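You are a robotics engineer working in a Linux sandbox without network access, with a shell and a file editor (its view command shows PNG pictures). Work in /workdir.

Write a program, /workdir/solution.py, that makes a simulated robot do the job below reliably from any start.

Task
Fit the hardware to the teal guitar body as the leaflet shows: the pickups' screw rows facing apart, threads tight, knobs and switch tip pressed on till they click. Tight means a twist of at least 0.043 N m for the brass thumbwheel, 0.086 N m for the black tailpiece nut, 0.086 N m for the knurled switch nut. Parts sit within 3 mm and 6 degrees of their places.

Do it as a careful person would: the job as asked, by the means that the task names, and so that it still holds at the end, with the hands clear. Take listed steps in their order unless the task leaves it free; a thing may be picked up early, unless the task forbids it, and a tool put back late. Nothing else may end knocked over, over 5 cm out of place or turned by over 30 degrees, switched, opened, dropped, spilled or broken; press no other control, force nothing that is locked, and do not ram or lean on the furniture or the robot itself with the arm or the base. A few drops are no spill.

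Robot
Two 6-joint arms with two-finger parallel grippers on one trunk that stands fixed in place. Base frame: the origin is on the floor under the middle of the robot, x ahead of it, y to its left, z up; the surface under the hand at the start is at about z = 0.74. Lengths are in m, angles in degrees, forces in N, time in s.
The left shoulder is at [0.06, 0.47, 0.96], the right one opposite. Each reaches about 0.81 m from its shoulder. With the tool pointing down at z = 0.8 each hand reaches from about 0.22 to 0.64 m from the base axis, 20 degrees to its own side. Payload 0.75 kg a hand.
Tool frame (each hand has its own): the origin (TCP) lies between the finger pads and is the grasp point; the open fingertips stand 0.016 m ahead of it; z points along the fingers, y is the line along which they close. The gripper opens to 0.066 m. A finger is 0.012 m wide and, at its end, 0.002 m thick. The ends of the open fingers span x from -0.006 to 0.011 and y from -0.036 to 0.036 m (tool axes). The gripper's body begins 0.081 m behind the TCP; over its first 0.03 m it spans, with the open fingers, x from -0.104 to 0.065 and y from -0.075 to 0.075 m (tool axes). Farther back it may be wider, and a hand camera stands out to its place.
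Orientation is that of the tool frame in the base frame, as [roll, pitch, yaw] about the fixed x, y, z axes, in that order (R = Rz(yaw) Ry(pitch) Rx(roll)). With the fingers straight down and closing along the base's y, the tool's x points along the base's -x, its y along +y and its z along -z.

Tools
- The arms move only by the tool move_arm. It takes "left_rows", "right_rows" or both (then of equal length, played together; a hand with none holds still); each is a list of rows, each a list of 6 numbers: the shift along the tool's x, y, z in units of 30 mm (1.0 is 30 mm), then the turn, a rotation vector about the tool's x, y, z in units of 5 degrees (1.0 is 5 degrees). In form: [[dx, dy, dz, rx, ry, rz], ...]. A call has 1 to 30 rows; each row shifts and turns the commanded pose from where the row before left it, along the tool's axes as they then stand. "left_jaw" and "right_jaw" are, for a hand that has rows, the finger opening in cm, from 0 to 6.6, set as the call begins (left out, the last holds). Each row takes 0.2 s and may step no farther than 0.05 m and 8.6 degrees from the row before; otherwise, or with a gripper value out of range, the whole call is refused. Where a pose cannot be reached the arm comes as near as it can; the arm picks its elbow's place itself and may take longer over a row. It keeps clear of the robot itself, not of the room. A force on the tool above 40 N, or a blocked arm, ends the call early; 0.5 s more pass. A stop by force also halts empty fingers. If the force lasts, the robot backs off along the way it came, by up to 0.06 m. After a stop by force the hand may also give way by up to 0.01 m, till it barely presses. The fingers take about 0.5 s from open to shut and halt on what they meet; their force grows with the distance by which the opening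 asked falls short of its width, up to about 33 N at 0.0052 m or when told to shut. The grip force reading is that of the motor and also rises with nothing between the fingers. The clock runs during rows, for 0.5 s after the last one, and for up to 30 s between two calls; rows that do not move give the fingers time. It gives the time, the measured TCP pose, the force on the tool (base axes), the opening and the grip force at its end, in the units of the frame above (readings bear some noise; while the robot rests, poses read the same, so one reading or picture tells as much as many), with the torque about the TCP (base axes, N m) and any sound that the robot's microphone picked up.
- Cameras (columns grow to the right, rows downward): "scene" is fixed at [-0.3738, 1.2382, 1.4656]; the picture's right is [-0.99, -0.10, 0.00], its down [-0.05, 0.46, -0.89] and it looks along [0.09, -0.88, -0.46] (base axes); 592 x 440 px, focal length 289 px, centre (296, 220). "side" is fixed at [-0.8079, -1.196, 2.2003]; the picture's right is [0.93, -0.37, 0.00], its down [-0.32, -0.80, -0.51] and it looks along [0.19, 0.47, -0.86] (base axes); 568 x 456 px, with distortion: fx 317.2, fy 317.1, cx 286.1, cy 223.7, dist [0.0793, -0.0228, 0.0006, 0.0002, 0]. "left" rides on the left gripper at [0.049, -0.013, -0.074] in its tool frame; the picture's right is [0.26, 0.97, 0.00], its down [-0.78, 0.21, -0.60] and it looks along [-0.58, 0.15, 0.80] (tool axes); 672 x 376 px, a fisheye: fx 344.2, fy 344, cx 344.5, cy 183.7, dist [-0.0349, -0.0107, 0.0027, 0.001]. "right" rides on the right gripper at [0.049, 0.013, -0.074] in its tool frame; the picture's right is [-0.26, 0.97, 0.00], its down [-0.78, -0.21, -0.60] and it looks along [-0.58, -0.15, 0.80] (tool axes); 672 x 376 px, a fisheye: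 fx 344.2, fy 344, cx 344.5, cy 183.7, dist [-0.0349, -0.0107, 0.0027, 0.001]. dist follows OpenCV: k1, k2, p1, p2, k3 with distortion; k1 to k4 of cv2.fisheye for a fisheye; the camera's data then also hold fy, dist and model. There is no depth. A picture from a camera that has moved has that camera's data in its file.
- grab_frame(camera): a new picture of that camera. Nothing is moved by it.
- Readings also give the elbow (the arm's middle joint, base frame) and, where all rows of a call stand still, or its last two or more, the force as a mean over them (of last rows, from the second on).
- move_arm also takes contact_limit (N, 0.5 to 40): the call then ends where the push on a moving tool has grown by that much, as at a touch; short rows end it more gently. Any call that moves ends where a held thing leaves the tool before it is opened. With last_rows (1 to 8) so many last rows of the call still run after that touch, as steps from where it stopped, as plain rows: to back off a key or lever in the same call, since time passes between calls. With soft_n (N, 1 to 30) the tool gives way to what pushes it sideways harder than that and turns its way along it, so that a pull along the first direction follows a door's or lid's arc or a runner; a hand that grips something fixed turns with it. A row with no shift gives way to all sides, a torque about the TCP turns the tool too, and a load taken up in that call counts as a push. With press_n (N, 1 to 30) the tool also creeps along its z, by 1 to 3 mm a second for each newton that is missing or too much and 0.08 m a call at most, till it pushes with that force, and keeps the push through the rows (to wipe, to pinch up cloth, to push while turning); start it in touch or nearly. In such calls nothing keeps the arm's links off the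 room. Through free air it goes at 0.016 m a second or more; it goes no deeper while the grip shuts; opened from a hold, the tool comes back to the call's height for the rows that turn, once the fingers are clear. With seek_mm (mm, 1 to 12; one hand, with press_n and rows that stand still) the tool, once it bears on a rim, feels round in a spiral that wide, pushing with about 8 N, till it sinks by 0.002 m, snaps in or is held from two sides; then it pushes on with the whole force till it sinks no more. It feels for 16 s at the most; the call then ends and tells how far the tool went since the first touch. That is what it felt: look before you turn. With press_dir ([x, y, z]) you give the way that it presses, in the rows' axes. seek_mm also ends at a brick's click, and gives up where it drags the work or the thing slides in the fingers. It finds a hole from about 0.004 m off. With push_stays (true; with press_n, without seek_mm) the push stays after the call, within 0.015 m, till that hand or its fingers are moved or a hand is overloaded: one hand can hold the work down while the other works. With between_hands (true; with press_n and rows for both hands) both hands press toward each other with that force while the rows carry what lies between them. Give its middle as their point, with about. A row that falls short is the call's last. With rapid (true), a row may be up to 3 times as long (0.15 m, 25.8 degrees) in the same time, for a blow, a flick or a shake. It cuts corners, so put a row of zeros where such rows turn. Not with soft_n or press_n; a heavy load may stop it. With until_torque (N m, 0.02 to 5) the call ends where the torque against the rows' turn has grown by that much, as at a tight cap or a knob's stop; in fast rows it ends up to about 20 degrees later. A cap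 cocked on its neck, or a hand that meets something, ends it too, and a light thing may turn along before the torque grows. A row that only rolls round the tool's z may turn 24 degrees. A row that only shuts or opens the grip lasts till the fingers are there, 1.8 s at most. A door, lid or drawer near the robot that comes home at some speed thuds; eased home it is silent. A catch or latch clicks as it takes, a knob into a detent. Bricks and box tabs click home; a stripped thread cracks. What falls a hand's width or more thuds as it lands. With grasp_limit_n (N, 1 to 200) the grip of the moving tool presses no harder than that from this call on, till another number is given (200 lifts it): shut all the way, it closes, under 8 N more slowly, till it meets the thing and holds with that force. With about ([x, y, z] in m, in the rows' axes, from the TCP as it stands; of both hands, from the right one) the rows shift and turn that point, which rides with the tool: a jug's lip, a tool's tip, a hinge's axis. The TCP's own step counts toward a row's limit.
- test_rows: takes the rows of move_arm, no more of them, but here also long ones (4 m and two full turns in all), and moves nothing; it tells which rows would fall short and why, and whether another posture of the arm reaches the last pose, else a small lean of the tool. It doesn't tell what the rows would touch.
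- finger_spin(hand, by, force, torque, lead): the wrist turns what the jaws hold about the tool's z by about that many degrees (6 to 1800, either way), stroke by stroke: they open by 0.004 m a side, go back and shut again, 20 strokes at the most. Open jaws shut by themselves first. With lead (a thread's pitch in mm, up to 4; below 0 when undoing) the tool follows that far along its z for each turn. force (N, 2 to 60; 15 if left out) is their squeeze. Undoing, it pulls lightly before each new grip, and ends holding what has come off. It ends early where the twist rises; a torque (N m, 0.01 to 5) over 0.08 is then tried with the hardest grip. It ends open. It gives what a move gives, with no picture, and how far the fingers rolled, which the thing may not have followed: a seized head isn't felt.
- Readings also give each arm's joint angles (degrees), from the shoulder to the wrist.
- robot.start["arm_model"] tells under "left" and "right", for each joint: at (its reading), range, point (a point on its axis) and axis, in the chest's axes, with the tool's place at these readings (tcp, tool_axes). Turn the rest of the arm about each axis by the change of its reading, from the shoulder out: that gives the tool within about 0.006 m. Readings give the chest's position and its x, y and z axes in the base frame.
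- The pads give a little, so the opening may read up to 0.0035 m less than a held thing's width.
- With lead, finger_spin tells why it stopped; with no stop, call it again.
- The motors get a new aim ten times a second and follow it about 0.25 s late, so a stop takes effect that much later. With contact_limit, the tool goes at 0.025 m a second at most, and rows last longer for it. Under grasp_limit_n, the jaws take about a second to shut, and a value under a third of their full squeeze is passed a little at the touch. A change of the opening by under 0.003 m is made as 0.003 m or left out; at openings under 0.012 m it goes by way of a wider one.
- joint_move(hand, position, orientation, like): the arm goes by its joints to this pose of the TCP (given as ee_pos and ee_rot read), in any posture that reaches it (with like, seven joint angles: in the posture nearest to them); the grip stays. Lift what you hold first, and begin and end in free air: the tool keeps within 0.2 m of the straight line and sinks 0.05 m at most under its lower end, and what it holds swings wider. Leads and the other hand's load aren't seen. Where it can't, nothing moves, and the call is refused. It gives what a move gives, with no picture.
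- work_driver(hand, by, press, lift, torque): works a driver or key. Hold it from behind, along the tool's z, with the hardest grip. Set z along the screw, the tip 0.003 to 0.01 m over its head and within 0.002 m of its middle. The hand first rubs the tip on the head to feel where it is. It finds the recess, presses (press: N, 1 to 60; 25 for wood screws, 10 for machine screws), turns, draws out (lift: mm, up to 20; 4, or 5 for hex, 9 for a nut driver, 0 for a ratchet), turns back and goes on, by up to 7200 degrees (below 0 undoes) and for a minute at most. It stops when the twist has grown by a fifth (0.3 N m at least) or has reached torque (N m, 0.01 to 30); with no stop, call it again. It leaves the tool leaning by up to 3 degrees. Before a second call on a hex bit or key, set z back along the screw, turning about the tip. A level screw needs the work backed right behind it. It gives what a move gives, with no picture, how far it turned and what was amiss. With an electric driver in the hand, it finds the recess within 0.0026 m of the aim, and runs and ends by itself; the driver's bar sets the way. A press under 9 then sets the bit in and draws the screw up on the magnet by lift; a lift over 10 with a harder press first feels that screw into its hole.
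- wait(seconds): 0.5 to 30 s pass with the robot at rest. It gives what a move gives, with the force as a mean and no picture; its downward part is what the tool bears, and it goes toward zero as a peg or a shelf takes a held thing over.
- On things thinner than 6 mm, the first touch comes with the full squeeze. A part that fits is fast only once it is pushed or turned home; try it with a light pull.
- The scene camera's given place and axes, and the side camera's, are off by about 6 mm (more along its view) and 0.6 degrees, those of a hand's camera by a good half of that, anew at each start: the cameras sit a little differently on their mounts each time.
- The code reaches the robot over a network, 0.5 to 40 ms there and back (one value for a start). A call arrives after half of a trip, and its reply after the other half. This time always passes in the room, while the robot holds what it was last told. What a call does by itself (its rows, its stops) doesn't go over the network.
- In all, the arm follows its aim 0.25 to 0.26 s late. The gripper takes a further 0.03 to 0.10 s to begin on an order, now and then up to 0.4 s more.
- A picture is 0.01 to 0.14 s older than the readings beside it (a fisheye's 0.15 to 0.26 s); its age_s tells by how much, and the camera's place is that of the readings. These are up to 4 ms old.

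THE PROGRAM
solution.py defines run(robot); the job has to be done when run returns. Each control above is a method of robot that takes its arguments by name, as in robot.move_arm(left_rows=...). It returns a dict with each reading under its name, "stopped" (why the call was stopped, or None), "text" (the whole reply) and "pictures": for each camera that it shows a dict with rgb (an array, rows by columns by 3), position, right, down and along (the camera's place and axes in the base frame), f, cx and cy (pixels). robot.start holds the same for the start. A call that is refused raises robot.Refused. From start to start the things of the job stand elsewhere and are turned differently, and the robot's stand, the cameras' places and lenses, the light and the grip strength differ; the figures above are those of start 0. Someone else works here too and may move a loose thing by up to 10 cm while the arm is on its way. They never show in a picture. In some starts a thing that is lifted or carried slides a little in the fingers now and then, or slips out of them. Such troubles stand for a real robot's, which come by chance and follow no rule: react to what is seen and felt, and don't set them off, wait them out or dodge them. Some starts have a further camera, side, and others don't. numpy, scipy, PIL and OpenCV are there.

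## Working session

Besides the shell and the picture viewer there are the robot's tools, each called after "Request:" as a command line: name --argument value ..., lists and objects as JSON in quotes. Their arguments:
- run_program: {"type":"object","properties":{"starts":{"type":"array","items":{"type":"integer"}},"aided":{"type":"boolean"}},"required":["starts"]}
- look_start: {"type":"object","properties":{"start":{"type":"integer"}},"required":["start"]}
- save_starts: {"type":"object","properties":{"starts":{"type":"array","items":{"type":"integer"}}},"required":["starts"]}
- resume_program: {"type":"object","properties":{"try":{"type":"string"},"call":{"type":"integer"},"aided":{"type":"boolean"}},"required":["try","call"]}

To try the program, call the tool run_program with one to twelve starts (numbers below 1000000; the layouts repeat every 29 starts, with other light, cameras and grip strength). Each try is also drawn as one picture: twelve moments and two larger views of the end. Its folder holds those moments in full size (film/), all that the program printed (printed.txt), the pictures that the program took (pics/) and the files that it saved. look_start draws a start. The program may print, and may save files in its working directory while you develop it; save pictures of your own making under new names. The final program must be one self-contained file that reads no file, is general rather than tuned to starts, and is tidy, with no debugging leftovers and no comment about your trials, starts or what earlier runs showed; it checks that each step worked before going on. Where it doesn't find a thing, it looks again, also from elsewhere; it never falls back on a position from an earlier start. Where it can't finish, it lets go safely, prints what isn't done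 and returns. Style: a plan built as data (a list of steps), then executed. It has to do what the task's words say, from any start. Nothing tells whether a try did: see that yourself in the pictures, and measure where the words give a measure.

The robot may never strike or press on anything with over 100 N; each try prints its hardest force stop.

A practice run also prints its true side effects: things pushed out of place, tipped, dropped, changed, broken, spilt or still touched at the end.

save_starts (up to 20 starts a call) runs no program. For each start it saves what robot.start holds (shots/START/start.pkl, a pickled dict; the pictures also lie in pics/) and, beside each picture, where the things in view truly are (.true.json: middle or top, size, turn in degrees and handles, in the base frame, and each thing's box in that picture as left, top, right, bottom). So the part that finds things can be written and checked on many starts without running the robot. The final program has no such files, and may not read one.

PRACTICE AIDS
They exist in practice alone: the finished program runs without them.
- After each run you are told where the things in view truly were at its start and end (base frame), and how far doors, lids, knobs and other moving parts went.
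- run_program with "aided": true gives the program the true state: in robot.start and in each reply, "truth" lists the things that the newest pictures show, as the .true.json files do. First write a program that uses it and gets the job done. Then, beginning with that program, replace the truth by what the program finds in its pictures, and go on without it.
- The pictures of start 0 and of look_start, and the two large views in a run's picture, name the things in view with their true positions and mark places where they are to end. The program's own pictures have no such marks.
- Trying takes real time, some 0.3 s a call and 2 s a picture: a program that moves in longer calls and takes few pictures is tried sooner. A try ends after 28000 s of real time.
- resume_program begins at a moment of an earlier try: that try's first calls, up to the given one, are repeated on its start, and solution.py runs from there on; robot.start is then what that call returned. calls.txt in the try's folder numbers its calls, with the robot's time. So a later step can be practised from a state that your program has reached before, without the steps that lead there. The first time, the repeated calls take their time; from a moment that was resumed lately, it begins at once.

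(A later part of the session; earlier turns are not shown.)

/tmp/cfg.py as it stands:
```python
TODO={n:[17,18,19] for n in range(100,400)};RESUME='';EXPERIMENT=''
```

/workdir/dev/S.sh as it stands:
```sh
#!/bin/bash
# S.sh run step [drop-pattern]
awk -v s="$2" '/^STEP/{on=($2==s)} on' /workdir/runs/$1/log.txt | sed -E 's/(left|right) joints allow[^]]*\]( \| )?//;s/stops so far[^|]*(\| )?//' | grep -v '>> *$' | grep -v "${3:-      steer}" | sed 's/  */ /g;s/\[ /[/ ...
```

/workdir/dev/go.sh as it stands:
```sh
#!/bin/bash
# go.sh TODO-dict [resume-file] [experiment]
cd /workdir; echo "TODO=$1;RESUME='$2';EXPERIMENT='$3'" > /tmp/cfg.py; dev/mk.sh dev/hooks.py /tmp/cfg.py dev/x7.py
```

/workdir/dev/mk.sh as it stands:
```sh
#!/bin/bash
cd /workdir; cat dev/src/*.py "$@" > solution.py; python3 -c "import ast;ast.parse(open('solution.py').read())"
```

```bash
cd /workdir; dev/S.sh 036_start170 17 '    body\|    host' | cut -c1-150 | head -70; echo; dev/S.sh 036_start168 18 '    body\|    host\|stroke ' | cut -c1-150 | head -50
```

```text
STEP 17 switch plate t109
 leg right last cost 6.2 lean 18 t96 #73 gap 66.0 ff 0 F [12. 3. -0.] 
 inspect p36 switch plate [0.7 0.8 -0.1 0. 0. -0.] 103/103
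 leg right last cost 6.3 lean 18 t145 #76 gap 66.0 ff 0 F [4. 0. 5.] 
 inspect p37 switch plate [-0.7 -0.8 -0.7 -0. -0. 0.] 103/103
 #81 >> stopped in row 2 (right hand): the force on the tool passed its limit at 40 N (the readings are from after the stop)
 at [9.24 -1.31 -9.85 -0.12 1.3 0.45] t161 #82 gap 50.1 ff 0 F [5. 2. -1.] 

TROUBLE the fingers did not get around the switch plate t161 #82 gap 50.1 ff 0 F [5. 2. -1.] 
 spot switch plate 0.96 0.07 0.02
 leg right last cost 6.2 lean 18 t171 #86 gap 66.0 ff 0 F [21. 5. -4.] 
 inspect p39 switch plate [0.3 1. 0.3 0. 0. -0.] 103/103
 leg right last cost 6.9 lean 23 t178 #88 gap 66.0 ff 0 F [-17. -3. 3.] 
 inspect p40 switch plate [-0.6 -0.3 -0. 0. 0. -0.] 103/103
 steer [0.82 0.69 -0.41]
 steer [0.29 1.23 1.1]
 steer [0.67 1.37 0.88]
 steer [0.78 1.21 0.67]
 steer [1.05 -1.2 1.79]
 steer [1.26 -1.29 0.48]
 steer [0.97 0.41 2.6]
 at [1.99 0.07 -1.98 0.29 0.36 -0.18] t190 #98 gap 50.1 ff 0 F [-24. -5. 4.] 

TROUBLE the fingers did not get around the switch plate t190 #98 gap 50.1 ff 0 F [-24. -5. 4.] 
 spot switch plate 0.94 0.06
 leg right last cost 7.4 lean 23 t200 #102 gap 66.0 ff 0 F [-10. -3. -5.] 
 inspect p42 switch plate [-2.1 -0.6 -0.2 0.1 0. 0.] 102/103
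 steer [0.72 1.84 1.36]
 steer [1.09 1.04 1.07]
 steer [0.39 0.96 0.18]
 steer [0.57 0.97 0.28]
 steer [0.44 0.6 0.19]
 at [-0.58 0.5 0.04 -0.03 0.14 0.03] t210 #110 gap 50.1 ff 1 F [-10. -0. 3.] 
 shut [-0.78 1.34 0.27 -0.39 0.06 -0.26] t212 #112 gap 30.4 ff 31 F [-6. 0. 2.] 
 in hand p43 switch plate [-0.1 0.2 -0.2 0.1 0.1 -0.] 70/86
 in hand p44 switch plate [0.2 0.2 -0.3 -0. -1.3 -0.] 50/85
 steer [-0.83 -0.35 0.29]
 steer [-1.01 -0.47 -2.47]
 steer [1.28 -0.04 -0.03]
 steer [0.58 -0.7 -0.46]
 steer [0.5 0.44 0.96]
 steer [0.29 0.15 0.47]
 over [0.02 0.06 13. -0.85 0.03 -0.07] t225 #123 gap 30.3 ff 31 F [8. 6. 2.] 
 steer [-1.05 -0.48 -0.31]
 in [-0.16 -1.16 6.19 -0.05 -0.02 -0.08] t226 #124 gap 30.3 ff 31 F [3. 2. 4.] 
 steer [-0.5 -0.12 -0.04]
 down [-0.19 -0.65 2.48 -0.55 0.06 -0.04] t227 #125 gap 30.3 ff 30 F [-15. -9. 2.] 
 released p45 switch plate [0.2 -1.2 2.3 0.6 0.1 -0.] 76/103
 truth [([147.0, 96.0, 1.0], [0, 2], -31.0, 0)]
== saved 17 call 130

STEP 18 switch nut t182
 leg right relay cost 12.1 lean 34 t182 #111 gap 66.0 ff 0 F [21. 12. -2.] 
 inspect p41 switch nut [-0.6 0.1 -0.8 -0. 0.1 0.] 66/53
 steer [-0.19 0.07 -1.5]
 steer [0.43 -0.06 0.62]
 at [-0.66 -0.19 -0.3 0.14 0.28 -0.03] t189 #116 gap 35.0 ff 0 F [-23. -7. 4.] 
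 shut [-0.68 -0.22 -0.16 0.1 0.28 0.05] t190 #117 gap 16.7 ff 33 F [-7. -2. 3.] 
 in hand p42 switch nut [-0.4 -0.1 0.6 0. 0.3 -0.] 70/56
 in hand p43 switch nut [-0.3 -0.1 0.5 0. 0.4 -0.] 74/56
 steer [1.34 0.74 1.84]
 steer [0.86 0.8 0.66]
 put [-0. 1.45 0.21 0.77 0.22 -0.61] t199 #123 gap 16.7 ff 33 F [4. 8. 4.] 
 leg right last cost 2.8 lean 12 t203 #125 gap 25.8 ff 0 F [6. 14. -9.] 
 inspect p44 switch nut [-0. 0. 0.3 -0. -0. -0.] 69/55
 steer [1.49 0.48 -0.7]
 steer [0.7 1.21 1.86]
 steer [-0.04 0.35 0.35]
 at [-0.35 0.21 -0.29 0.08 0.75 0.27] t211 #131 gap 34.7 ff 0 F [-9. -18. 3.] 
 shut [-1.85 -0.14 0.06 0.24 0.24 0.15] t213 #132 gap 17.7 ff 32 F [-9. -17. 1.] 
 in hand p45 switch nut [0.8 -0.1 -0.4 0.1 -0.2 -0.] 64/56
 in hand p46 switch nut [1.1 -0. -0.9 0. -0.1 -0.] 67/56
 steer [0.16 0.28 0.26]
 over [-0.12 0.31 10.95 0.09 -0.16 -0.11] t220 #137 gap 17.7 ff 33 F [4. 2. 4.] 
 steer [-0.08 -0.55 0.17]
 in [0.51 -0.34 6.17 -0.01 -0.25 -0.2] t220 #138 gap 17.7 ff 33 F [0. 0. 5.] 
 down [0.51 -0.34 6.17 -0.01 -0.25 -0.2] t220 #138 gap 17.7 ff 33 F [0. 0. 5.] 
 turned [0.36 -0.2 6.34 0.15 -0.17 -20.66] t223 #140 gap 17.7 ff 34 F [-22. -13. -3.] 
 pulled [0.29 0.52 7.71 0.24 -0.07 -20.35] t224 #141 gap 17.7 ff 33 F [13. 8. -15.] 
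 strokes -156 156 lean 4 rise 2.5
 steer [0.41 0.27 0.32]
 steer [-0.09 2.68 0.61]
 steer [-1.23 0.45 -1.91]
 steer [0.14 0.39 0.12]
 steer [2.95 1.8 13.72]

TROUBLE the fingers did not get around the switch nut t256 #155 gap 26.5 ff 0 F [-26. -13. -0.] 
 strokes -156 156 lean 4 rise 2.5
 steer [1.7 1.2 -0.59]
 steer [-0.49 -0.36 0.02]
 steer [-0.81 -0.17 -1.66]
 steer [-0.32 -0.39 -1.06]
 strokes -36 36 lean 4 rise 0
 steer [-1.51 0.04 -3.37]
 steer [-1.19 0.13 -0.67]
 steer [1.62 0.77 2.49]
 steer [0.21 -0.15 -1.12]
 steer [0.83 0.26 0.04]
 steer [0.77 -0.71 0.32]
 steer [1.19 0.06 3.81]
 steer [-0.21 -0.12 -3.45]
```

```bash
cd /workdir; grep -A8 '^#77 ' runs/036_start170/trace.txt | cut -c1-330; echo; grep -B8 -A1 '^#155 ' runs/036_start168/trace.txt | cut -c1-330; dev/S.sh 036_start168 18 '    body\|    host\|steer' | cut -c1-150 | sed -n 20,70p
```

```text
#147 r 8 26.6 {'until_torque': 0.3} from [28.6  59.36 39.44  3.76 73.62 -0.28] to [  28.6    59.36   39.44    3.76   73.62 -156.  ] q [  28.46   60.13   39.92    3.42   73.9  -155.12] felt [  28.7    59.97   39.46    3.43   73.77 -155.14] new [  28.61   59.45   39.45    3.56   73.7  -155.31] xyz [ 584.59 -178.13  804.4 ] F [-17.
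#148 r 2 None {} from [  28.61   59.45   39.45    3.56   73.7  -155.31] to [  28.74   60.19   36.99    3.51   75.41 -155.06] q [  28.71   60.72   37.58    3.54   75.21 -155.61] felt [  28.64   60.74   37.13    3.63   75.41 -155.59] new [  28.73   60.31   36.99    3.55   75.41 -155.43] xyz [ 586.47 -173.05  810.67] F [-24. -12.  
#149 r 2 None {} from [  28.73   60.31   36.99    3.55   75.41 -155.43] to [  28.29   59.38   37.66    3.6    75.69 -155.86] q [  28.58   60.93   37.6     3.64   75.56 -155.88] felt [  28.46   59.16   37.51    3.69   75.58 -155.88] new [  28.4    59.35   37.58    3.63   75.67 -155.86] xyz [ 585.33 -175.29  808.16] F [14.  8. -0.
#150 r 20 0 {'until_torque': 0.10749999999999998} from [  28.4    59.35   37.58    3.63   75.67 -155.86] to [ 28.4   59.35  37.58   3.63  75.67 156.  ] q [ 28.3   60.89  37.98   3.61  76.24 155.01] felt [ 28.28  60.31  37.81   3.64  76.25 155.05] new [ 28.38  59.49  37.7    3.63  75.88 155.91] xyz [ 583.52 -179.61  806.88] F [-3
#151 r 17 26.6 {'until_torque': 0.3} from [ 28.38  59.49  37.7    3.63  75.88 155.91] to [  28.38   59.49   37.7     3.63   75.88 -156.  ] q [  28.31   60.93   38.16    3.78   75.27 -155.36] felt [  28.33   59.26   38.26    3.82   74.95 -155.37] new [  28.38   59.46   37.98    3.69   75.29 -155.54] xyz [ 585.28 -177.76  805.45] 
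#152 r 2 None {} from [  28.38   59.46   37.98    3.69   75.29 -155.54] to [  28.61   60.36   36.38    3.64   75.97 -155.26] q [  28.47   60.77   37.64    3.8    75.37 -155.67] felt [  28.67   59.61   37.03    3.77   75.51 -155.69] new [  28.62   60.21   36.91    3.69   75.55 -155.49] xyz [ 586.71 -175.34  810.18] F [-15.  -9.  
#153 r 20 0 {'until_torque': 0.10749999999999998} from [  28.62   60.21   36.91    3.69   75.55 -155.49] to [ 28.62  60.21  36.91   3.69  75.55 156.  ] q [ 28.59  61.69  35.87   3.44  76.36 155.01] felt [ 28.73  60.37  35.29   3.49  76.18 155.04] new [ 28.63  60.23  36.1    3.63  75.77 155.9 ] xyz [ 588.06 -174.58  810.07] F [-9
#154 r 17 26.6 {'until_torque': 0.3} from [ 28.63  60.23  36.1    3.63  75.77 155.9 ] to [  28.63   60.23   36.1     3.63   75.77 -156.  ] q [  28.69   61.7    36.68    3.58   75.89 -155.25] felt [  28.58   60.32   36.89    3.59   75.58 -155.31] new [  28.62   60.25   36.5     3.62   75.7  -155.43] xyz [ 585.76 -174.    805.28] 
#155 r 2 None {} from [  28.62   60.25   36.5     3.62   75.7  -155.43] to [  28.32   60.45   34.58    3.63   77.43 -155.64] q [  28.51   61.24   34.03    3.52   78.32 -155.91] felt [  28.32   60.95   33.52    3.59   78.52 -155.91] new [  28.32   60.53   33.82    3.62   78.23 -155.73] xyz [ 589.51 -173.94  823.79] F [-26. -13.  
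#157 r 4 None {} from [  28.45   61.04   33.41    3.58   78.63 -155.87] to [  28.45   55.6    32.76    3.58   80.51 -155.62] q [  28.33   58.53   32.65    3.6    80.2  -155.98] felt [  28.42   55.24   32.01    3.59   80.41 -156.01] new [  28.44   55.45   32.37    3.59   80.4  -155.81] xyz [ 594.   -173.21  859.68] F [12.  6. -4.
 strokes -156 156 lean 4 rise 2.5
 stroke 332 [-3.05 -3.87 -3.19] 0.05 t241 #150 gap 16.7 ff 33 F [-3. -2. 2.] 
 stroke 643 [1.5 1.16 0.] 0.03 t251 #153 gap 16.7 ff 33 F [-9. -6. -0.] 

TROUBLE the fingers did not get around the switch nut t256 #155 gap 26.5 ff 0 F [-26. -13. -0.] 
 strokes -156 156 lean 4 rise 2.5
 stroke 953 [0.12 0.81 -1.21] 0.09 t278 #167 gap 16.7 ff 33 F [22. 12. 5.] 
 stroke 1264 [-0.38 0.46 -1.6] 0.02 t289 #170 gap 16.7 ff 33 F [-2. -0. 1.] 
 stroke 1575 [0.2 0.7 -1.14] 0.07 t298 #172 gap 16.7 ff 32 F [21. 11. 5.] 
 strokes -36 36 lean 4 rise 0
 stroke 1647 [0.4 -1.05 -1.09] 0.0 t314 #182 gap 17.3 ff 33 F [-6. -4. 3.] 
 stroke 1718 [0.75 -1.11 -0.88] 0.07 t319 #185 gap 16.7 ff 33 F [-17. -9. 3.] 
 stroke 1790 [1.61 -1.1 0.56] 0.02 t328 #191 gap 17.3 ff 33 F [6. 3. 5.] 
 stroke 1861 [0.9 -0.94 -0.98] 0.03 t334 #193 gap 17.7 ff 33 F [-19. -10. 1.] 
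 stroke 1932 [2.28 -1.25 1.45] 0.08 t341 #196 gap 16.7 ff 33 F [17. 11. 6.] 
 stroke 2003 [1.5 -0.85 0.7] 0.07 t347 #199 gap 17.7 ff 33 F [22. 10. 7.] 
 stroke 2074 [-0.09 -0.85 -2.77] 0.07 t353 #201 gap 16.7 ff 33 F [-7. -5. 2.] 
 #203 >> stopped in row 13 (right hand): the torque grew by the amount asked
 stroke 2129 T [1.7 -0.54 1.1] -0.09 t361 #204 gap 16.7 ff 33 F [20. 11. 3.] 
 #206 >> stopped in row 8 (right hand): the torque grew by the amount asked
 stroke 2146 T [-0.49 -0.76 -1.69] -0.19 t366 #207 gap 16.7 ff 33 F [-12. -7. 1.] 
 #209 >> stopped in row 9 (right hand): the torque grew by the amount asked
 stroke 2166 T [0.22 -0.26 -1.01] -0.16 t371 #210 gap 16.7 ff 33 F [-2. -0. 1.] 
 released p49 switch nut [0.6 -0.7 2.1 0.2 -0.1 0.] 65/54
 truth [([147.0, 96.0, 5.0], [2, 9], 20.0, 0)]
== saved 18 call 214
```

```bash
cd /workdir; grep '^#\(7[6-9]\|8[0-3]\) ' runs/036_start170/trace.txt | sed 's/  */ /g' | cut -c1-360; sed -n 76,84p runs/036_start170/calls.txt | cut -c1-400
```

```text
#78 r 52 66.0 {} from [ 10.08 61.22 36.78 6.85 60.5 158.98] to [ 13.78 61.45 36.97 -4.81 60.6 -163.74] q [ 13.49 61.04 38.97 -4.45 59.87 -164.11] felt [ 13.41 60.61 38.58 -4.48 59.82 -164.08] new [ 13.65 60.58 38.34 -4.59 59.95 -163.93] xyz [ 693.73 -336.92 811.5 ] F [-14. -3. 2.]
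#80 r 5 49.7 {} from [ 13.65 60.58 38.34 -4.59 59.95 -163.93] to [ 13.65 65.64 37.57 -5.1 54.9 -163.17] q [ 13.6 66.4 37.8 -5.4 55.8 -162.8] felt [ 13.82 66.18 37.17 -5.47 55.45 -162.82] new [ 13.67 65.84 37.37 -5.32 55.49 -162.98] xyz [ 696.73 -337.38 762.49] F [-25. -7. 5.]
#82 r 2 None {} from [ 13.67 65.84 37.37 -5.32 55.49 -162.98] to [ 13.62 67.43 35.28 -5.27 55.99 -163.09] q [ 13.59 67.36 35.09 -5.41 56.06 -162.79] felt [ 13.59 65.76 34.78 -5.45 55.91 -162.8 ] new [ 13.59 65.76 34.78 -5.45 55.91 -162.8 ] xyz [ 704.5 -335.84 767.76] F [ 5. 2. -1.]
76 144.7 s grab_frame
77 151.8 s move_arm
78 157.2 s move_arm
79 157.2 s grab_frame
80 158.9 s move_arm
81 160.2 s move_arm
82 161.3 s move_arm
83 162.4 s move_arm
84 165.2 s move_arm
```

```bash
cd /workdir; dev/go.sh "{}"; cp -r dev/src dev/src_037; df -h /workdir | tail -1; du -sh runs
```

```text
/dev/vda        252G   13G   69G  16% /
12G	runs
```

Request:
run_program --starts '[226,228,231,204,206,210,215,221,222,229]' --aided true

```text
start 226: the program ran to its end; ended at 2592 s after 1497 calls; force stops 0; side effects: none; picture: runs/037_start226/film.png
truly, at the start (base frame, m): teal guitar body middle [0.497, -0.023, 0.776], turned -90.0 degrees; covered pickup middle [0.39, 0.274, 0.752], turned -93.0 degrees; cream pickup ring middle [0.492, 0.275, 0.744], turned -90.0 degrees; covered pickup middle [0.378, 0.357, 0.752], turned 157.0 degrees; cream pickup ring middle [0.512, 0.371, 0.744], turned 176.0 degrees; six-saddle bridge middle [0.618, 0.294, 0.747], turned 102.0 degrees; chrome tailpiece middle [0.746, 0.304, 0.747], turned 83.0 degrees; cream control panel middle [0.404, -0.367, 0.756], turned -129.0 degrees; output jack middle [0.307, -0.347, 0.753], turned -102.0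 degrees; round switch plate middle [0.679, -0.448, 0.741], turned -79.0 degrees; black pickguard middle [0.623, -0.327, 0.749], turned -90.0 degrees; brass thumbwheel middle [0.359, -0.517, 0.744], turned -59.0 degrees; black tailpiece nut middle [0.732, -0.288, 0.747], turned -55.0 degrees; brass thumbwheel middle [0.568, -0.534, 0.744], turned -23.0 degrees; black tailpiece nut middle [0.61, -0.5, 0.747], turned -45.0 degrees; chrome dome knob middle [0.527, -0.361, 0.75], turned -80.0 degrees
truly, at the end (base frame, m): teal guitar body middle [0.497, -0.024, 0.776], turned -90.0 degrees; covered pickup middle [0.498, -0.109, 0.787], turned -90.0 degrees; cream pickup ring middle [0.498, -0.015, 0.791], turned -89.0 degrees; covered pickup middle [0.498, -0.016, 0.787], turned 90.0 degrees; cream pickup ring middle [0.498, -0.109, 0.791], turned 91.0 degrees; six-saddle bridge middle [0.498, 0.037, 0.804], turned 91.0 degrees; chrome tailpiece middle [0.497, 0.087, 0.796], turned -91.0 degrees; cream control panel middle [0.391, 0.061, 0.787], turned 98.0 degrees; output jack middle [0.466, 0.147, 0.784], turned -18.0 degrees; round switch plate middle [0.593, -0.171, 0.788], turned 164.0 degrees; black pickguard middle [0.416, -0.113, 0.795], turned -90.0 degrees; black machine head middle [0.381, -0.614, 0.763], turned -86.0 degrees; black machine head middle [0.381, -0.672, 0.763], turned -93.0 degrees; black machine head middle [0.381, -0.726, 0.763], turned -88.0 degrees; black machine head middle [0.381, -0.784, 0.763], turned -95.0 degrees
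knob 2: the right arm was stopped on its way: stopped in row 9 (right hand): the held thing left the tool; the commanded pose is now the measured one
switch plate: the switch plate is not in the fingers
switch plate: the right arm was stopped on its way: stopped in row 7 (right hand): the held thing left the tool; the commanded pose is now the measured one

start 228: the program ran to its end; ended at 2281 s after 1327 calls; force stops 1, the hardest at 40 N; side effects: none; picture: runs/037_start228/film.png
truly, at the start (base frame, m): teal guitar body middle [0.445, -0.01, 0.776], turned -90.0 degrees; covered pickup middle [0.325, 0.315, 0.752], turned -72.0 degrees; cream pickup ring middle [0.439, 0.252, 0.744], turned -93.0 degrees; covered pickup middle [0.72, 0.285, 0.752], turned 88.0 degrees; cream pickup ring middle [0.467, 0.353, 0.744], turned 129.0 degrees; six-saddle bridge middle [0.541, 0.264, 0.747], turned 5.0 degrees; chrome tailpiece middle [0.596, 0.336, 0.747], turned 2.0 degrees; cream control panel middle [0.33, -0.533, 0.756], turned 10.0 degrees; output jack middle [0.421, -0.323, 0.753], turned 108.0 degrees; round switch plate middle [0.711, -0.332, 0.741], turned -51.0 degrees; black pickguard middle [0.573, -0.327, 0.749], turned -90.0 degrees; brass thumbwheel middle [0.501, -0.289, 0.744], turned 165.0 degrees; black tailpiece nut middle [0.677, -0.388, 0.747], turned -56.0 degrees; brass thumbwheel middle [0.295, -0.318, 0.744], turned 148.0 degrees; black tailpiece nut middle [0.548, -0.489, 0.747], turned 90.0 degrees; chrome dome knob middle [0.386, -0.378, 0.75], turned 56.0 degrees
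truly, at the end (base frame, m): teal guitar body middle [0.444, -0.007, 0.776], turned -89.0 degrees; covered pickup middle [0.445, 0.001, 0.787], turned 91.0 degrees; cream pickup ring middle [0.445, 0.0, 0.791], turned 91.0 degrees; covered pickup middle [0.446, -0.092, 0.787], turned -89.0 degrees; cream pickup ring middle [0.446, -0.092, 0.791], turned -89.0 degrees; six-saddle bridge middle [0.445, 0.053, 0.804], turned 91.0 degrees; chrome tailpiece middle [0.444, 0.103, 0.796], turned 90.0 degrees; cream control panel middle [0.339, 0.078, 0.787], turned -81.0 degrees; round switch plate middle [0.54, -0.154, 0.788], turned 63.0 degrees; black pickguard middle [0.365, -0.097, 0.795], turned -89.0 degrees; brass thumbwheel middle [0.482, 0.054, 0.793], turned -179.0 degrees; black machine head middle [0.331, -0.614, 0.763], turned -86.0 degrees; black machine head middle [0.331, -0.672, 0.763], turned -93.0 degrees; black machine head middle [0.331, -0.726, 0.763], turned -88.0 degrees; black machine head middle [0.331, -0.784, 0.763], turned -95.0 degrees; black machine head middle [0.331, -0.839, 0.763], turned -89.0 degrees

start 231: the program ran to its end; ended at 2365 s after 1404 calls; force stops 1, the hardest at 40 N; side effects: none; picture: runs/037_start231/film.png
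truly, at the start (base frame, m): teal guitar body middle [0.447, 0.027, 0.776], turned -90.0 degrees; covered pickup middle [0.316, 0.333, 0.752], turned -153.0 degrees; cream pickup ring middle [0.427, 0.33, 0.744], turned -78.0 degrees; covered pickup middle [0.349, 0.423, 0.752], turned -60.0 degrees; cream pickup ring middle [0.553, 0.393, 0.744], turned 73.0 degrees; six-saddle bridge middle [0.559, 0.298, 0.747], turned -106.0 degrees; chrome tailpiece middle [0.686, 0.387, 0.747], turned 8.0 degrees; cream control panel middle [0.318, -0.293, 0.756], turned -85.0 degrees; output jack middle [0.415, -0.498, 0.753], turned 98.0 degrees; round switch plate middle [0.523, -0.437, 0.741], turned -92.0 degrees; black pickguard middle [0.573, -0.277, 0.749], turned -90.0 degrees; brass thumbwheel middle [0.392, -0.324, 0.744], turned -92.0 degrees; black tailpiece nut middle [0.33, -0.406, 0.747], turned 169.0 degrees; brass thumbwheel middle [0.386, -0.385, 0.744], turned 72.0 degrees; black tailpiece nut middle [0.484, -0.342, 0.747], turned 6.0 degrees; chrome dome knob middle [0.289, -0.459, 0.75], turned 41.0 degrees
truly, at the end (base frame, m): teal guitar body middle [0.446, 0.025, 0.776], turned -91.0 degrees; covered pickup middle [0.447, 0.034, 0.787], turned 89.0 degrees; cream pickup ring middle [0.447, 0.034, 0.791], turned -91.0 degrees; covered pickup middle [0.445, -0.059, 0.787], turned -91.0 degrees; cream pickup ring middle [0.446, -0.058, 0.791], turned -91.0 degrees; six-saddle bridge middle [0.447, 0.086, 0.804], turned -90.0 degrees; chrome tailpiece middle [0.448, 0.136, 0.796], turned -91.0 degrees; cream control panel middle [0.341, 0.112, 0.787], turned 97.0 degrees; round switch plate middle [0.538, -0.122, 0.788], turned -140.0 degrees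; black pickguard middle [0.364, -0.062, 0.795], turned -91.0 degrees; knurled switch nut middle [0.539, -0.123, 0.792], turned 114.0 degrees; amber switch tip middle [0.539, -0.123, 0.81], turned 175.0 degrees; black machine head middle [0.331, -0.564, 0.763], turned -86.0 degrees; black machine head middle [0.331, -0.622, 0.763], turned -93.0 degrees; black machine head middle [0.331, -0.676, 0.763], turned -88.0 degrees; black machine head middle [0.331, -0.734, 0.763], turned -95.0 degrees
truly, parts that move: light switch rocker turns from -7 (shut) to 7 (open) degrees: 7 at the start, 7 to 7 on the way, 7 at the end
neck pickup: the pickup is not where it was
switch plate: the switch plate is not in the fingers
switch plate: the fingers did not get around the switch plate

start 204: the program ran to its end; ended at 2462 s after 1430 calls; force stops 0; side effects: none; picture: runs/037_start204/film.png
truly, at the start (base frame, m): teal guitar body middle [0.447, 0.077, 0.776], turned -90.0 degrees; covered pickup middle [0.328, 0.371, 0.752], turned -146.0 degrees; cream pickup ring middle [0.427, 0.423, 0.744], turned -71.0 degrees; covered pickup middle [0.312, 0.46, 0.752], turned -67.0 degrees; cream pickup ring middle [0.71, 0.438, 0.744], turned -98.0 degrees; six-saddle bridge middle [0.689, 0.376, 0.747], turned 83.0 degrees; chrome tailpiece middle [0.557, 0.378, 0.747], turned -173.0 degrees; cream control panel middle [0.288, -0.253, 0.756], turned 80.0 degrees; output jack middle [0.551, -0.411, 0.753], turned 26.0 degrees; round switch plate middle [0.447, -0.276, 0.741], turned -104.0 degrees; black pickguard middle [0.573, -0.227, 0.749], turned -90.0 degrees; brass thumbwheel middle [0.499, -0.226, 0.744], turned -1.0 degrees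; black tailpiece nut middle [0.462, -0.17, 0.747], turned 110.0 degrees; brass thumbwheel middle [0.358, -0.378, 0.744], turned 130.0 degrees; black tailpiece nut middle [0.352, -0.229, 0.747], turned 99.0 degrees; chrome dome knob middle [0.373, -0.299, 0.75], turned 68.0 degrees
truly, at the end (base frame, m): teal guitar body middle [0.43, 0.077, 0.776], turned -96.0 degrees; covered pickup middle [0.423, -0.007, 0.787], turned -96.0 degrees; cream pickup ring middle [0.433, 0.085, 0.791], turned -95.0 degrees; covered pickup middle [0.433, 0.085, 0.787], turned 84.0 degrees; cream pickup ring middle [0.423, -0.007, 0.791], turned -96.0 degrees; six-saddle bridge middle [0.438, 0.138, 0.804], turned 84.0 degrees; chrome tailpiece middle [0.443, 0.187, 0.796], turned -97.0 degrees; cream control panel middle [0.336, 0.173, 0.787], turned -88.0 degrees; output jack middle [0.419, 0.25, 0.784], turned 97.0 degrees; round switch plate middle [0.509, -0.08, 0.788], turned -6.0 degrees; black pickguard middle [0.34, -0.003, 0.795], turned -97.0 degrees; black tailpiece nut middle [0.402, 0.192, 0.803], turned 90.0 degrees; black tailpiece nut middle [0.484, 0.183, 0.803], turned 46.0 degrees; chrome dome knob middle [0.335, 0.192, 0.802], turned 62.0 degrees; chrome dome knob middle [0.338, 0.116, 0.802], turned 73.0 degrees; chrome dome knob middle [0.334, 0.23, 0.802], turned 153.0 degrees

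start 206: the program ran to its end; ended at 2341 s after 1402 calls; force stops 0; side effects: none; picture: runs/037_start206/film.png
truly, at the start (base frame, m): teal guitar body middle [0.447, 0.027, 0.776], turned -90.0 degrees; covered pickup middle [0.386, 0.292, 0.752], turned 0.0 degrees; cream pickup ring middle [0.701, 0.335, 0.744], turned -156.0 degrees; covered pickup middle [0.321, 0.406, 0.752], turned 45.0 degrees; cream pickup ring middle [0.446, 0.409, 0.744], turned -107.0 degrees; six-saddle bridge middle [0.585, 0.395, 0.747], turned 35.0 degrees; chrome tailpiece middle [0.491, 0.304, 0.747], turned 174.0 degrees; cream control panel middle [0.295, -0.289, 0.756], turned -99.0 degrees; output jack middle [0.469, -0.342, 0.753], turned -80.0 degrees; round switch plate middle [0.527, -0.369, 0.741], turned -82.0 degrees; black pickguard middle [0.597, -0.283, 0.749], turned -93.0 degrees; brass thumbwheel middle [0.319, -0.466, 0.744], turned -82.0 degrees; black tailpiece nut middle [0.364, -0.225, 0.747], turned -160.0 degrees; brass thumbwheel middle [0.682, -0.246, 0.744], turned 68.0 degrees; black tailpiece nut middle [0.309, -0.399, 0.747], turned -165.0 degrees; chrome dome knob middle [0.729, -0.319, 0.75], turned -93.0 degrees
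truly, at the end (base frame, m): teal guitar body middle [0.448, 0.027, 0.776], turned -90.0 degrees; covered pickup middle [0.449, -0.058, 0.787], turned -90.0 degrees; cream pickup ring middle [0.45, -0.057, 0.791], turned -90.0 degrees; cream pickup ring middle [0.449, 0.034, 0.791], turned -90.0 degrees; six-saddle bridge middle [0.448, 0.087, 0.804], turned 91.0 degrees; chrome tailpiece middle [0.448, 0.138, 0.796], turned -90.0 degrees; cream control panel middle [0.342, 0.113, 0.787], turned 98.0 degrees; output jack middle [0.419, 0.197, 0.784], turned -20.0 degrees; round switch plate middle [0.543, -0.121, 0.788], turned 115.0 degrees; black pickguard middle [0.367, -0.062, 0.795], turned -90.0 degrees; knurled switch nut middle [0.543, -0.12, 0.792], turned 43.0 degrees; black machine head middle [0.331, -0.564, 0.763], turned -86.0 degrees; black machine head middle [0.331, -0.622, 0.763], turned -93.0 degrees; black machine head middle [0.331, -0.676, 0.763], turned -88.0 degrees; black machine head middle [0.331, -0.734, 0.763], turned -95.0 degrees; black machine head middle [0.331, -0.789, 0.763], turned -89.0 degrees
pickup ring 2: the fingers did not get around the pickup ring
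switch plate: the switch plate is not in the fingers
switch plate: the switch plate is not in the fingers

start 210: the program ran to its end; ended at 2287 s after 1348 calls; force stops 0; side effects: none; picture: runs/037_start210/film.png
truly, at the start (base frame, m): teal guitar body middle [0.497, 0.078, 0.776], turned -90.0 degrees; covered pickup middle [0.355, 0.355, 0.752], turned -10.0 degrees; cream pickup ring middle [0.524, 0.345, 0.744], turned 173.0 degrees; covered pickup middle [0.326, 0.449, 0.752], turned 151.0 degrees; cream pickup ring middle [0.512, 0.446, 0.744], turned 64.0 degrees; six-saddle bridge middle [0.631, 0.403, 0.747], turned 47.0 degrees; chrome tailpiece middle [0.722, 0.437, 0.747], turned 15.0 degrees; cream control panel middle [0.344, -0.259, 0.756], turned -94.0 degrees; output jack middle [0.4, -0.406, 0.753], turned 98.0 degrees; round switch plate middle [0.525, -0.327, 0.741], turned -95.0 degrees; black pickguard middle [0.62, -0.22, 0.749], turned -89.0 degrees; brass thumbwheel middle [0.717, -0.311, 0.744], turned -175.0 degrees; black tailpiece nut middle [0.756, -0.361, 0.747], turned -43.0 degrees; brass thumbwheel middle [0.536, -0.28, 0.744], turned 91.0 degrees; black tailpiece nut middle [0.549, -0.411, 0.747], turned 85.0 degrees; chrome dome knob middle [0.579, -0.322, 0.75], turned -176.0 degrees
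truly, at the end (base frame, m): teal guitar body middle [0.466, 0.07, 0.776], turned -101.0 degrees; covered pickup middle [0.45, -0.013, 0.787], turned -102.0 degrees; cream pickup ring middle [0.451, -0.012, 0.791], turned -101.0 degrees; covered pickup middle [0.469, 0.078, 0.787], turned 79.0 degrees; cream pickup ring middle [0.469, 0.078, 0.791], turned 79.0 degrees; six-saddle bridge middle [0.478, 0.13, 0.804], turned 79.0 degrees; chrome tailpiece middle [0.488, 0.179, 0.796], turned 79.0 degrees; cream control panel middle [0.38, 0.174, 0.787], turned -93.0 degrees; output jack middle [0.47, 0.243, 0.784], turned 154.0 degrees; round switch plate middle [0.529, -0.093, 0.788], turned -35.0 degrees; black pickguard middle [0.369, -0.001, 0.795], turned -101.0 degrees; black machine head middle [0.381, -0.514, 0.763], turned -86.0 degrees; black machine head middle [0.381, -0.572, 0.763], turned -93.0 degrees; black machine head middle [0.381, -0.626, 0.763], turned -88.0 degrees; black machine head middle [0.381, -0.684, 0.763], turned -95.0 degrees; black machine head middle [0.381, -0.739, 0.763], turned -89.0 degrees
switch nut: the fingers did not get around the switch nut
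switch nut: the fingers lost the switch nut

start 215: the program ran to its end; ended at 2579 s after 1556 calls; force stops 0; side effects: none; picture: runs/037_start215/film.png
truly, at the start (base frame, m): teal guitar body middle [0.499, -0.014, 0.776], turned -89.0 degrees; covered pickup middle [0.322, 0.37, 0.752], turned 20.0 degrees; cream pickup ring middle [0.383, 0.259, 0.744], turned -73.0 degrees; covered pickup middle [0.492, 0.266, 0.752], turned -113.0 degrees; cream pickup ring middle [0.518, 0.361, 0.744], turned -81.0 degrees; six-saddle bridge middle [0.68, 0.345, 0.747], turned -27.0 degrees; chrome tailpiece middle [0.645, 0.243, 0.747], turned -81.0 degrees; cream control panel middle [0.344, -0.392, 0.756], turned 90.0 degrees; output jack middle [0.448, -0.456, 0.753], turned -59.0 degrees; round switch plate middle [0.684, -0.426, 0.741], turned -94.0 degrees; black pickguard middle [0.623, -0.327, 0.749], turned -90.0 degrees; brass thumbwheel middle [0.753, -0.37, 0.744], turned -50.0 degrees; black tailpiece nut middle [0.746, -0.458, 0.747], turned -9.0 degrees; brass thumbwheel middle [0.471, -0.324, 0.744], turned -146.0 degrees; black tailpiece nut middle [0.503, -0.444, 0.747], turned 91.0 degrees; chrome dome knob middle [0.39, -0.364, 0.75], turned 121.0 degrees
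truly, at the end (base frame, m): teal guitar body middle [0.487, -0.022, 0.776], turned -94.0 degrees; covered pickup middle [0.488, -0.014, 0.787], turned 87.0 degrees; cream pickup ring middle [0.489, -0.014, 0.791], turned 87.0 degrees; covered pickup middle [0.483, -0.106, 0.787], turned -94.0 degrees; cream pickup ring middle [0.483, -0.106, 0.791], turned 86.0 degrees; six-saddle bridge middle [0.492, 0.038, 0.804], turned -93.0 degrees; chrome tailpiece middle [0.494, 0.089, 0.796], turned -94.0 degrees; cream control panel middle [0.388, 0.07, 0.787], turned 94.0 degrees; round switch plate middle [0.572, -0.175, 0.788], turned -17.0 degrees; black pickguard middle [0.4, -0.105, 0.795], turned -94.0 degrees; knurled switch nut middle [0.572, -0.175, 0.792], turned 79.0 degrees; amber switch tip middle [0.572, -0.175, 0.81], turned 170.0 degrees; black machine head middle [0.381, -0.614, 0.763], turned -86.0 degrees; black machine head middle [0.381, -0.672, 0.763], turned -93.0 degrees; black machine head middle [0.381, -0.726, 0.763], turned -88.0 degrees; black machine head middle [0.381, -0.784, 0.763], turned -95.0 degrees
neck pickup: the pickup is not in the fingers
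thumbwheel 1: the fingers lost the thumbwheel
thumbwheel 1: the fingers lost the thumbwheel
thumbwheel 1: the fingers lost the thumbwheel
tailpiece nut 1: the fingers did not get around the tailpiece nut

start 221: the program ran to its end; ended at 2263 s after 1371 calls; force stops 0; side effects: none; picture: runs/037_start221/film.png
truly, at the start (base frame, m): teal guitar body middle [0.453, 0.029, 0.776], turned -90.0 degrees; covered pickup middle [0.292, 0.314, 0.752], turned 23.0 degrees; cream pickup ring middle [0.376, 0.316, 0.744], turned 161.0 degrees; covered pickup middle [0.289, 0.415, 0.752], turned -23.0 degrees; cream pickup ring middle [0.383, 0.419, 0.744], turned -6.0 degrees; six-saddle bridge middle [0.715, 0.265, 0.747], turned -91.0 degrees; chrome tailpiece middle [0.523, 0.362, 0.747], turned 167.0 degrees; cream control panel middle [0.318, -0.312, 0.756], turned -108.0 degrees; output jack middle [0.483, -0.307, 0.753], turned 88.0 degrees; round switch plate middle [0.581, -0.396, 0.748], turned -97.0 degrees; black pickguard middle [0.582, -0.269, 0.749], turned -89.0 degrees; brass thumbwheel middle [0.38, -0.441, 0.744], turned -83.0 degrees; black tailpiece nut middle [0.439, -0.478, 0.747], turned 109.0 degrees; brass thumbwheel middle [0.509, -0.223, 0.744], turned 36.0 degrees; black tailpiece nut middle [0.67, -0.491, 0.747], turned -54.0 degrees; chrome dome knob middle [0.421, -0.294, 0.75], turned 93.0 degrees
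truly, at the end (base frame, m): teal guitar body middle [0.454, 0.028, 0.776], turned -90.0 degrees; covered pickup middle [0.455, -0.056, 0.787], turned -90.0 degrees; cream pickup ring middle [0.455, 0.037, 0.791], turned -90.0 degrees; covered pickup middle [0.455, 0.037, 0.787], turned 90.0 degrees; cream pickup ring middle [0.454, -0.057, 0.791], turned -89.0 degrees; chrome tailpiece middle [0.455, 0.139, 0.796], turned 89.0 degrees; cream control panel middle [0.349, 0.115, 0.787], turned 98.0 degrees; output jack middle [0.426, 0.199, 0.784], turned 144.0 degrees; black pickguard middle [0.373, -0.06, 0.795], turned -90.0 degrees; black machine head middle [0.331, -0.564, 0.763], turned -86.0 degrees; black machine head middle [0.331, -0.622, 0.763], turned -93.0 degrees; black machine head middle [0.331, -0.676, 0.763], turned -88.0 degrees; black machine head middle [0.331, -0.734, 0.763], turned -95.0 degrees; black machine head middle [0.331, -0.789, 0.763], turned -89.0 degrees
switch plate: the right arm was stopped on its way: stopped in row 3 (right hand): the held thing left the tool; the commanded pose is now the measured one

start 222: the program ran to its end; ended at 2773 s after 1624 calls; force stops 1, the hardest at 40 N; side effects: none; picture: runs/037_start222/film.png
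truly, at the start (base frame, m): teal guitar body middle [0.497, -0.023, 0.776], turned -90.0 degrees; covered pickup middle [0.452, 0.248, 0.752], turned -150.0 degrees; cream pickup ring middle [0.606, 0.333, 0.744], turned -157.0 degrees; covered pickup middle [0.376, 0.355, 0.752], turned -40.0 degrees; cream pickup ring middle [0.483, 0.354, 0.744], turned 133.0 degrees; six-saddle bridge middle [0.701, 0.363, 0.747], turned 168.0 degrees; chrome tailpiece middle [0.603, 0.24, 0.747], turned -83.0 degrees; cream control panel middle [0.317, -0.327, 0.756], turned -97.0 degrees; output jack middle [0.489, -0.286, 0.753], turned -9.0 degrees; round switch plate middle [0.636, -0.447, 0.747], turned -60.0 degrees; black pickguard middle [0.621, -0.336, 0.749], turned -93.0 degrees; brass thumbwheel middle [0.386, -0.323, 0.744], turned 26.0 degrees; black tailpiece nut middle [0.377, -0.262, 0.747], turned -118.0 degrees; brass thumbwheel middle [0.407, -0.412, 0.744], turned -156.0 degrees; black tailpiece nut middle [0.707, -0.31, 0.747], turned -114.0 degrees; chrome dome knob middle [0.438, -0.351, 0.75], turned -77.0 degrees
truly, at the end (base frame, m): teal guitar body middle [0.496, -0.026, 0.776], turned -89.0 degrees; covered pickup middle [0.498, -0.111, 0.787], turned -89.0 degrees; cream pickup ring middle [0.498, -0.111, 0.791], turned -89.0 degrees; covered pickup middle [0.496, -0.018, 0.787], turned 91.0 degrees; cream pickup ring middle [0.497, -0.018, 0.791], turned -89.0 degrees; six-saddle bridge middle [0.495, 0.035, 0.804], turned -89.0 degrees; chrome tailpiece middle [0.495, 0.085, 0.796], turned -90.0 degrees; cream control panel middle [0.388, 0.058, 0.787], turned 99.0 degrees; output jack middle [0.464, 0.145, 0.784], turned 33.0 degrees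; round switch plate middle [0.592, -0.173, 0.788], turned 64.0 degrees; black pickguard middle [0.416, -0.116, 0.795], turned -89.0 degrees; brass thumbwheel middle [0.533, 0.035, 0.793], turned 57.0 degrees; black tailpiece nut middle [0.536, 0.085, 0.803], turned -95.0 degrees; brass thumbwheel middle [0.459, 0.034, 0.793], turned -128.0 degrees; chrome dome knob middle [0.386, 0.077, 0.802], turned -58.0 degrees; chrome dome knob middle [0.38, 0.115, 0.802], turned 58.0 degrees
thumbwheel 1: the fingers lost the thumbwheel
thumbwheel 1: the fingers lost the thumbwheel
thumbwheel 1: the fingers lost the thumbwheel
thumbwheel 1: the fingers lost the thumbwheel
thumbwheel 1: the fingers lost the thumbwheel
tailpiece nut 1: the fingers did not get around the tailpiece nut
knob 4: the right arm was stopped on its way: stopped in row 5 (right hand): the held thing left the tool; the commanded pose is now the measured one
knob 4: the knob is not where it was
knob 4: the knob lies badly in the fingers

start 229: the program ran to its end; ended at 2391 s after 1437 calls; force stops 0; side effects: none; picture: runs/037_start229/film.png
truly, at the start (base frame, m): teal guitar body middle [0.447, 0.127, 0.776], turned -90.0 degrees; covered pickup middle [0.278, 0.431, 0.752], turned 180.0 degrees; cream pickup ring middle [0.43, 0.444, 0.744], turned 1.0 degrees; covered pickup middle [0.291, 0.522, 0.752], turned 35.0 degrees; cream pickup ring middle [0.548, 0.423, 0.744], turned 74.0 degrees; six-saddle bridge middle [0.622, 0.409, 0.747], turned -179.0 degrees; chrome tailpiece middle [0.777, 0.405, 0.747], turned 71.0 degrees; cream control panel middle [0.375, -0.158, 0.756], turned 171.0 degrees; output jack middle [0.288, -0.257, 0.753], turned 16.0 degrees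; round switch plate middle [0.541, -0.314, 0.741], turned -62.0 degrees; black pickguard middle [0.552, -0.176, 0.748], turned -93.0 degrees; brass thumbwheel middle [0.255, 0.083, 0.744], turned -54.0 degrees; black tailpiece nut middle [0.663, -0.336, 0.747], turned 49.0 degrees; brass thumbwheel middle [0.472, -0.287, 0.744], turned -49.0 degrees; black tailpiece nut middle [0.646, -0.057, 0.747], turned -94.0 degrees; chrome dome knob middle [0.407, -0.252, 0.75], turned -6.0 degrees
truly, at the end (base frame, m): teal guitar body middle [0.415, 0.123, 0.776], turned -101.0 degrees; covered pickup middle [0.418, 0.131, 0.787], turned 80.0 degrees; cream pickup ring middle [0.418, 0.131, 0.791], turned 80.0 degrees; covered pickup middle [0.401, 0.039, 0.787], turned -101.0 degrees; cream pickup ring middle [0.402, 0.04, 0.791], turned 80.0 degrees; six-saddle bridge middle [0.427, 0.182, 0.804], turned -100.0 degrees; chrome tailpiece middle [0.435, 0.232, 0.796], turned 79.0 degrees; cream control panel middle [0.328, 0.226, 0.787], turned -93.0 degrees; black pickguard middle [0.32, 0.05, 0.795], turned -100.0 degrees; black machine head middle [0.331, -0.464, 0.763], turned -86.0 degrees; black machine head middle [0.331, -0.522, 0.763], turned -93.0 degrees; black machine head middle [0.331, -0.576, 0.763], turned -88.0 degrees; black machine head middle [0.331, -0.634, 0.763], turned -95.0 degrees; black machine head middle [0.331, -0.689, 0.763], turned -89.0 degrees; black machine head middle [0.331, -0.744, 0.763], turned -87.0 degrees
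pickguard: the fingers did not get around the pickguard
pickguard: the pickguard does not sit in its place
```

```bash
cd /workdir; for n in 226 228 231 204 206 210 215 221 222 229; do echo "=== $n $(grep END runs/037_start$n/log.txt) $(grep -c BUG runs/037_start$n/log.txt)"; grep -h 'heard' runs/037_start$n/log.txt | sed 's/.*heard: //' | sort | uniq -c | tr '\n' ';'; echo; done; cat dev/L.sh; ls runs/037_start226 | grep -v 'pkl\|fit$\|pk$'
```

```text
=== 226 END fails [] t2592 0
      5 snap;
=== 228 END fails [] t2281 0
      4 snap;      1 snap | stopped in row 3 (right hand): the force on the tool passed its limit at 40 N (the readings are from after the stop); the commanded pose is now the measured one;
=== 231 END fails [] t2365 0
      5 snap;
=== 204 END fails [] t2462 0
      5 snap;
=== 206 END fails [] t2341 0
      4 snap;      1 snap | stopped in row 2 (right hand): it sank and bears again, or is held from two sides; the commanded pose is now the measured one;
=== 210 END fails [] t2287 0
      5 snap;
=== 215 END fails [] t2579 0
      5 snap;
=== 221 END fails [] t2263 0
      5 snap;
=== 222 END fails [] t2773 0
      5 snap;
=== 229 END fails [] t2391 0
      5 snap;
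#!/bin/bash
# L.sh run [pattern-to-drop]
sed -n '/saved stock/,$p' /workdir/runs/$1/log.txt | sed -E 's/(left|right) joints allow[^]]*\]( \| )?//;s/stops so far[^|]*(\| )?//' | grep -v '>> *$' | grep -v "${2:-      steer}" | sed 's/  */ /g;s/\[ /[/g;s/ \]/]/g;s/; the commanded.*//' | cut -c1-170
calls.txt
film
film.png
log.txt
pics
printed.txt
solution.py
trace.txt
```

```bash
cd /workdir; for n in 226 229; do echo "=== $n"; grep '^STEP\|^  truth' runs/037_start$n/log.txt | paste - - | sed 's/  */ /g' | cut -c1-220; done
```

```text
=== 226
STEP 0 bridge pickup t110	 truth [([-8.0, 1.0, 0.0], [-12, 12], 90.0, 0)]
STEP 1 neck pickup t198	 truth [([84.0, 1.0, 0.0], [-12, 12], -90.0, 0), ([-8.0, 1.0, 0.0], [-12, 12], 90.0, 0)]
STEP 2 pickup ring 1 t257	 truth [([-8.0, 1.0, 4.0], [0, 8], -90.0, 0)]
STEP 3 pickup ring 2 t321	 truth [([-8.0, 1.0, 4.0], [0, 8], -90.0, 0), ([85.0, 0.0, 4.0], [0, 8], 90.0, 0)]
STEP 4 thumbwheel 1 t388	 truth [([-61.0, 38.0, 6.0], [2, 10], 29.0, 0)]
STEP 5 thumbwheel 2 t683	 truth [([-61.0, 38.0, 6.0], [2, 10], 29.0, 0), ([-61.0, -36.0, 6.0], [2, 10], 50.0, 0)]
STEP 6 bridge t882	 truth [([-60.0, 2.0, 17.0], [10, 24], 90.0, 0)]
STEP 7 tailpiece t909	 truth [([-111.0, 1.0, 9.0], [2, 16], -90.0, 0)]
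STEP 8 tailpiece nut 1 t970	 truth [([-111.0, 40.0, 16.0], [9, 22], 20.0, 0)]
STEP 9 tailpiece nut 2 t1327	 truth [([-110.0, -40.0, 16.0], [9, 22], -31.0, 0), ([-111.0, 42.0, 16.0], [9, 22], 20.0, 0)]
STEP 10 output jack t1737	 truth [([-171.0, -31.0, -3.0], [-16, 10], -18.0, 0)]
STEP 11 control panel t1799	 truth [([-85.0, -105.0, 0.0], [-16, 16], 98.0, 0)]
STEP 12 knob 1 t1843	 truth [([-142.0, -114.0, 15.0], [5, 24], -25.0, 0)]
STEP 13 knob 2 t1914	 truth [([-142.0, -114.0, 15.0], [5, 24], -26.0, 0), ([-104.0, -109.0, 15.0], [5, 24], 155.0, 0)]
STEP 14 knob 3 t2049	 truth [([-141.0, -114.0, 15.0], [5, 24], -26.0, 0), ([-103.0, -109.0, 15.0], [5, 24], 155.0, 0)]
STEP 15 knob 4 t2100	 truth [([-141.0, -114.0, 15.0], [5, 24], -25.0, 0), ([-104.0, -109.0, 15.0], [5, 24], 155.0, 0)]
STEP 16 pickguard t2159	 truth [([90.0, -80.0, 8.0], [7, 10], -90.0, 0)]
STEP 17 switch plate t2190	 truth [([147.0, 96.0, 1.0], [0, 2], 51.0, 0)]
STEP 18 switch nut t2271	 truth [([-111.0, -40.0, 16.0], [9, 22], -31.0, 0), ([-111.0, 42.0, 16.0], [9, 22], 20.0, 0)]
STEP 19 switch tip t2464	 truth []
=== 229
STEP 0 bridge pickup t112	 truth [([-9.0, 1.0, 0.0], [-12, 12], 90.0, 0)]
STEP 1 neck pickup t166	 truth [([-9.0, 1.0, 0.0], [-12, 12], 90.0, 0), ([86.0, 1.0, 0.0], [-12, 12], -90.0, 0)]
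STEP 2 pickup ring 1 t202	 truth [([-9.0, 1.0, 4.0], [0, 8], 90.0, 0)]
STEP 3 pickup ring 2 t229	 truth [([-9.0, 1.0, 4.0], [0, 8], 90.0, 0), ([85.0, 2.0, 4.0], [0, 8], 90.0, 0)]
STEP 4 thumbwheel 1 t258	 truth [([-61.0, 38.0, 6.0], [2, 10], -22.0, 0)]
STEP 5 thumbwheel 2 t423	 truth [([-60.0, 38.0, 6.0], [2, 10], -22.0, 0), ([-61.0, -36.0, 6.0], [2, 10], 9.0, 0)]
STEP 6 bridge t609	 truth [([-60.0, 2.0, 17.0], [10, 24], -90.0, 0)]
STEP 7 tailpiece t640	 truth [([-111.0, 1.0, 9.0], [2, 16], 90.0, 0)]
STEP 8 tailpiece nut 1 t706	 truth [([-111.0, 41.0, 16.0], [9, 22], -70.0, 0)]
STEP 9 tailpiece nut 2 t1058	 truth [([-110.0, -41.0, 16.0], [9, 22], 102.0, 0), ([-111.0, 41.0, 16.0], [9, 22], -70.0, 0)]
STEP 10 output jack t1463	 truth [([-170.0, -30.0, -3.0], [-16, 10], 79.0, 0)]
STEP 11 control panel t1528	 truth [([-84.0, -106.0, 0.0], [-16, 16], -82.0, 0)]
STEP 12 knob 1 t1606	 truth []
STEP 13 knob 2 t1676	 truth [([-103.0, -109.0, 15.0], [5, 24], 54.0, 0), ([-141.0, -114.0, 15.0], [5, 24], 67.0, 0)]
STEP 14 knob 3 t1755	 truth [([-103.0, -109.0, 15.0], [5, 24], 55.0, 0), ([-141.0, -115.0, 15.0], [5, 24], 68.0, 0), ([-66.0, -104.0, 15.0], [5, 24], 86.0, 0)]
STEP 15 knob 4 t1821	 truth [([-104.0, -109.0, 15.0], [5, 24], 55.0, 0), ([-28.0, -98.0, 15.0], [5, 24], -73.0, 0)]
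STEP 16 pickguard t1897	 truth [([89.0, -80.0, 8.0], [7, 10], -90.0, 0)]
STEP 17 switch plate t2031	 truth [([146.0, 96.0, 1.0], [0, 2], -24.0, 0)]
STEP 18 switch nut t2122	 truth [([-110.0, -42.0, 16.0], [9, 22], 91.0, 0), ([-111.0, 41.0, 16.0], [9, 22], -81.0, 0)]
STEP 19 switch tip t2289	 truth [([146.0, 96.0, 23.0], [13, 32], 46.0, 0)]
```

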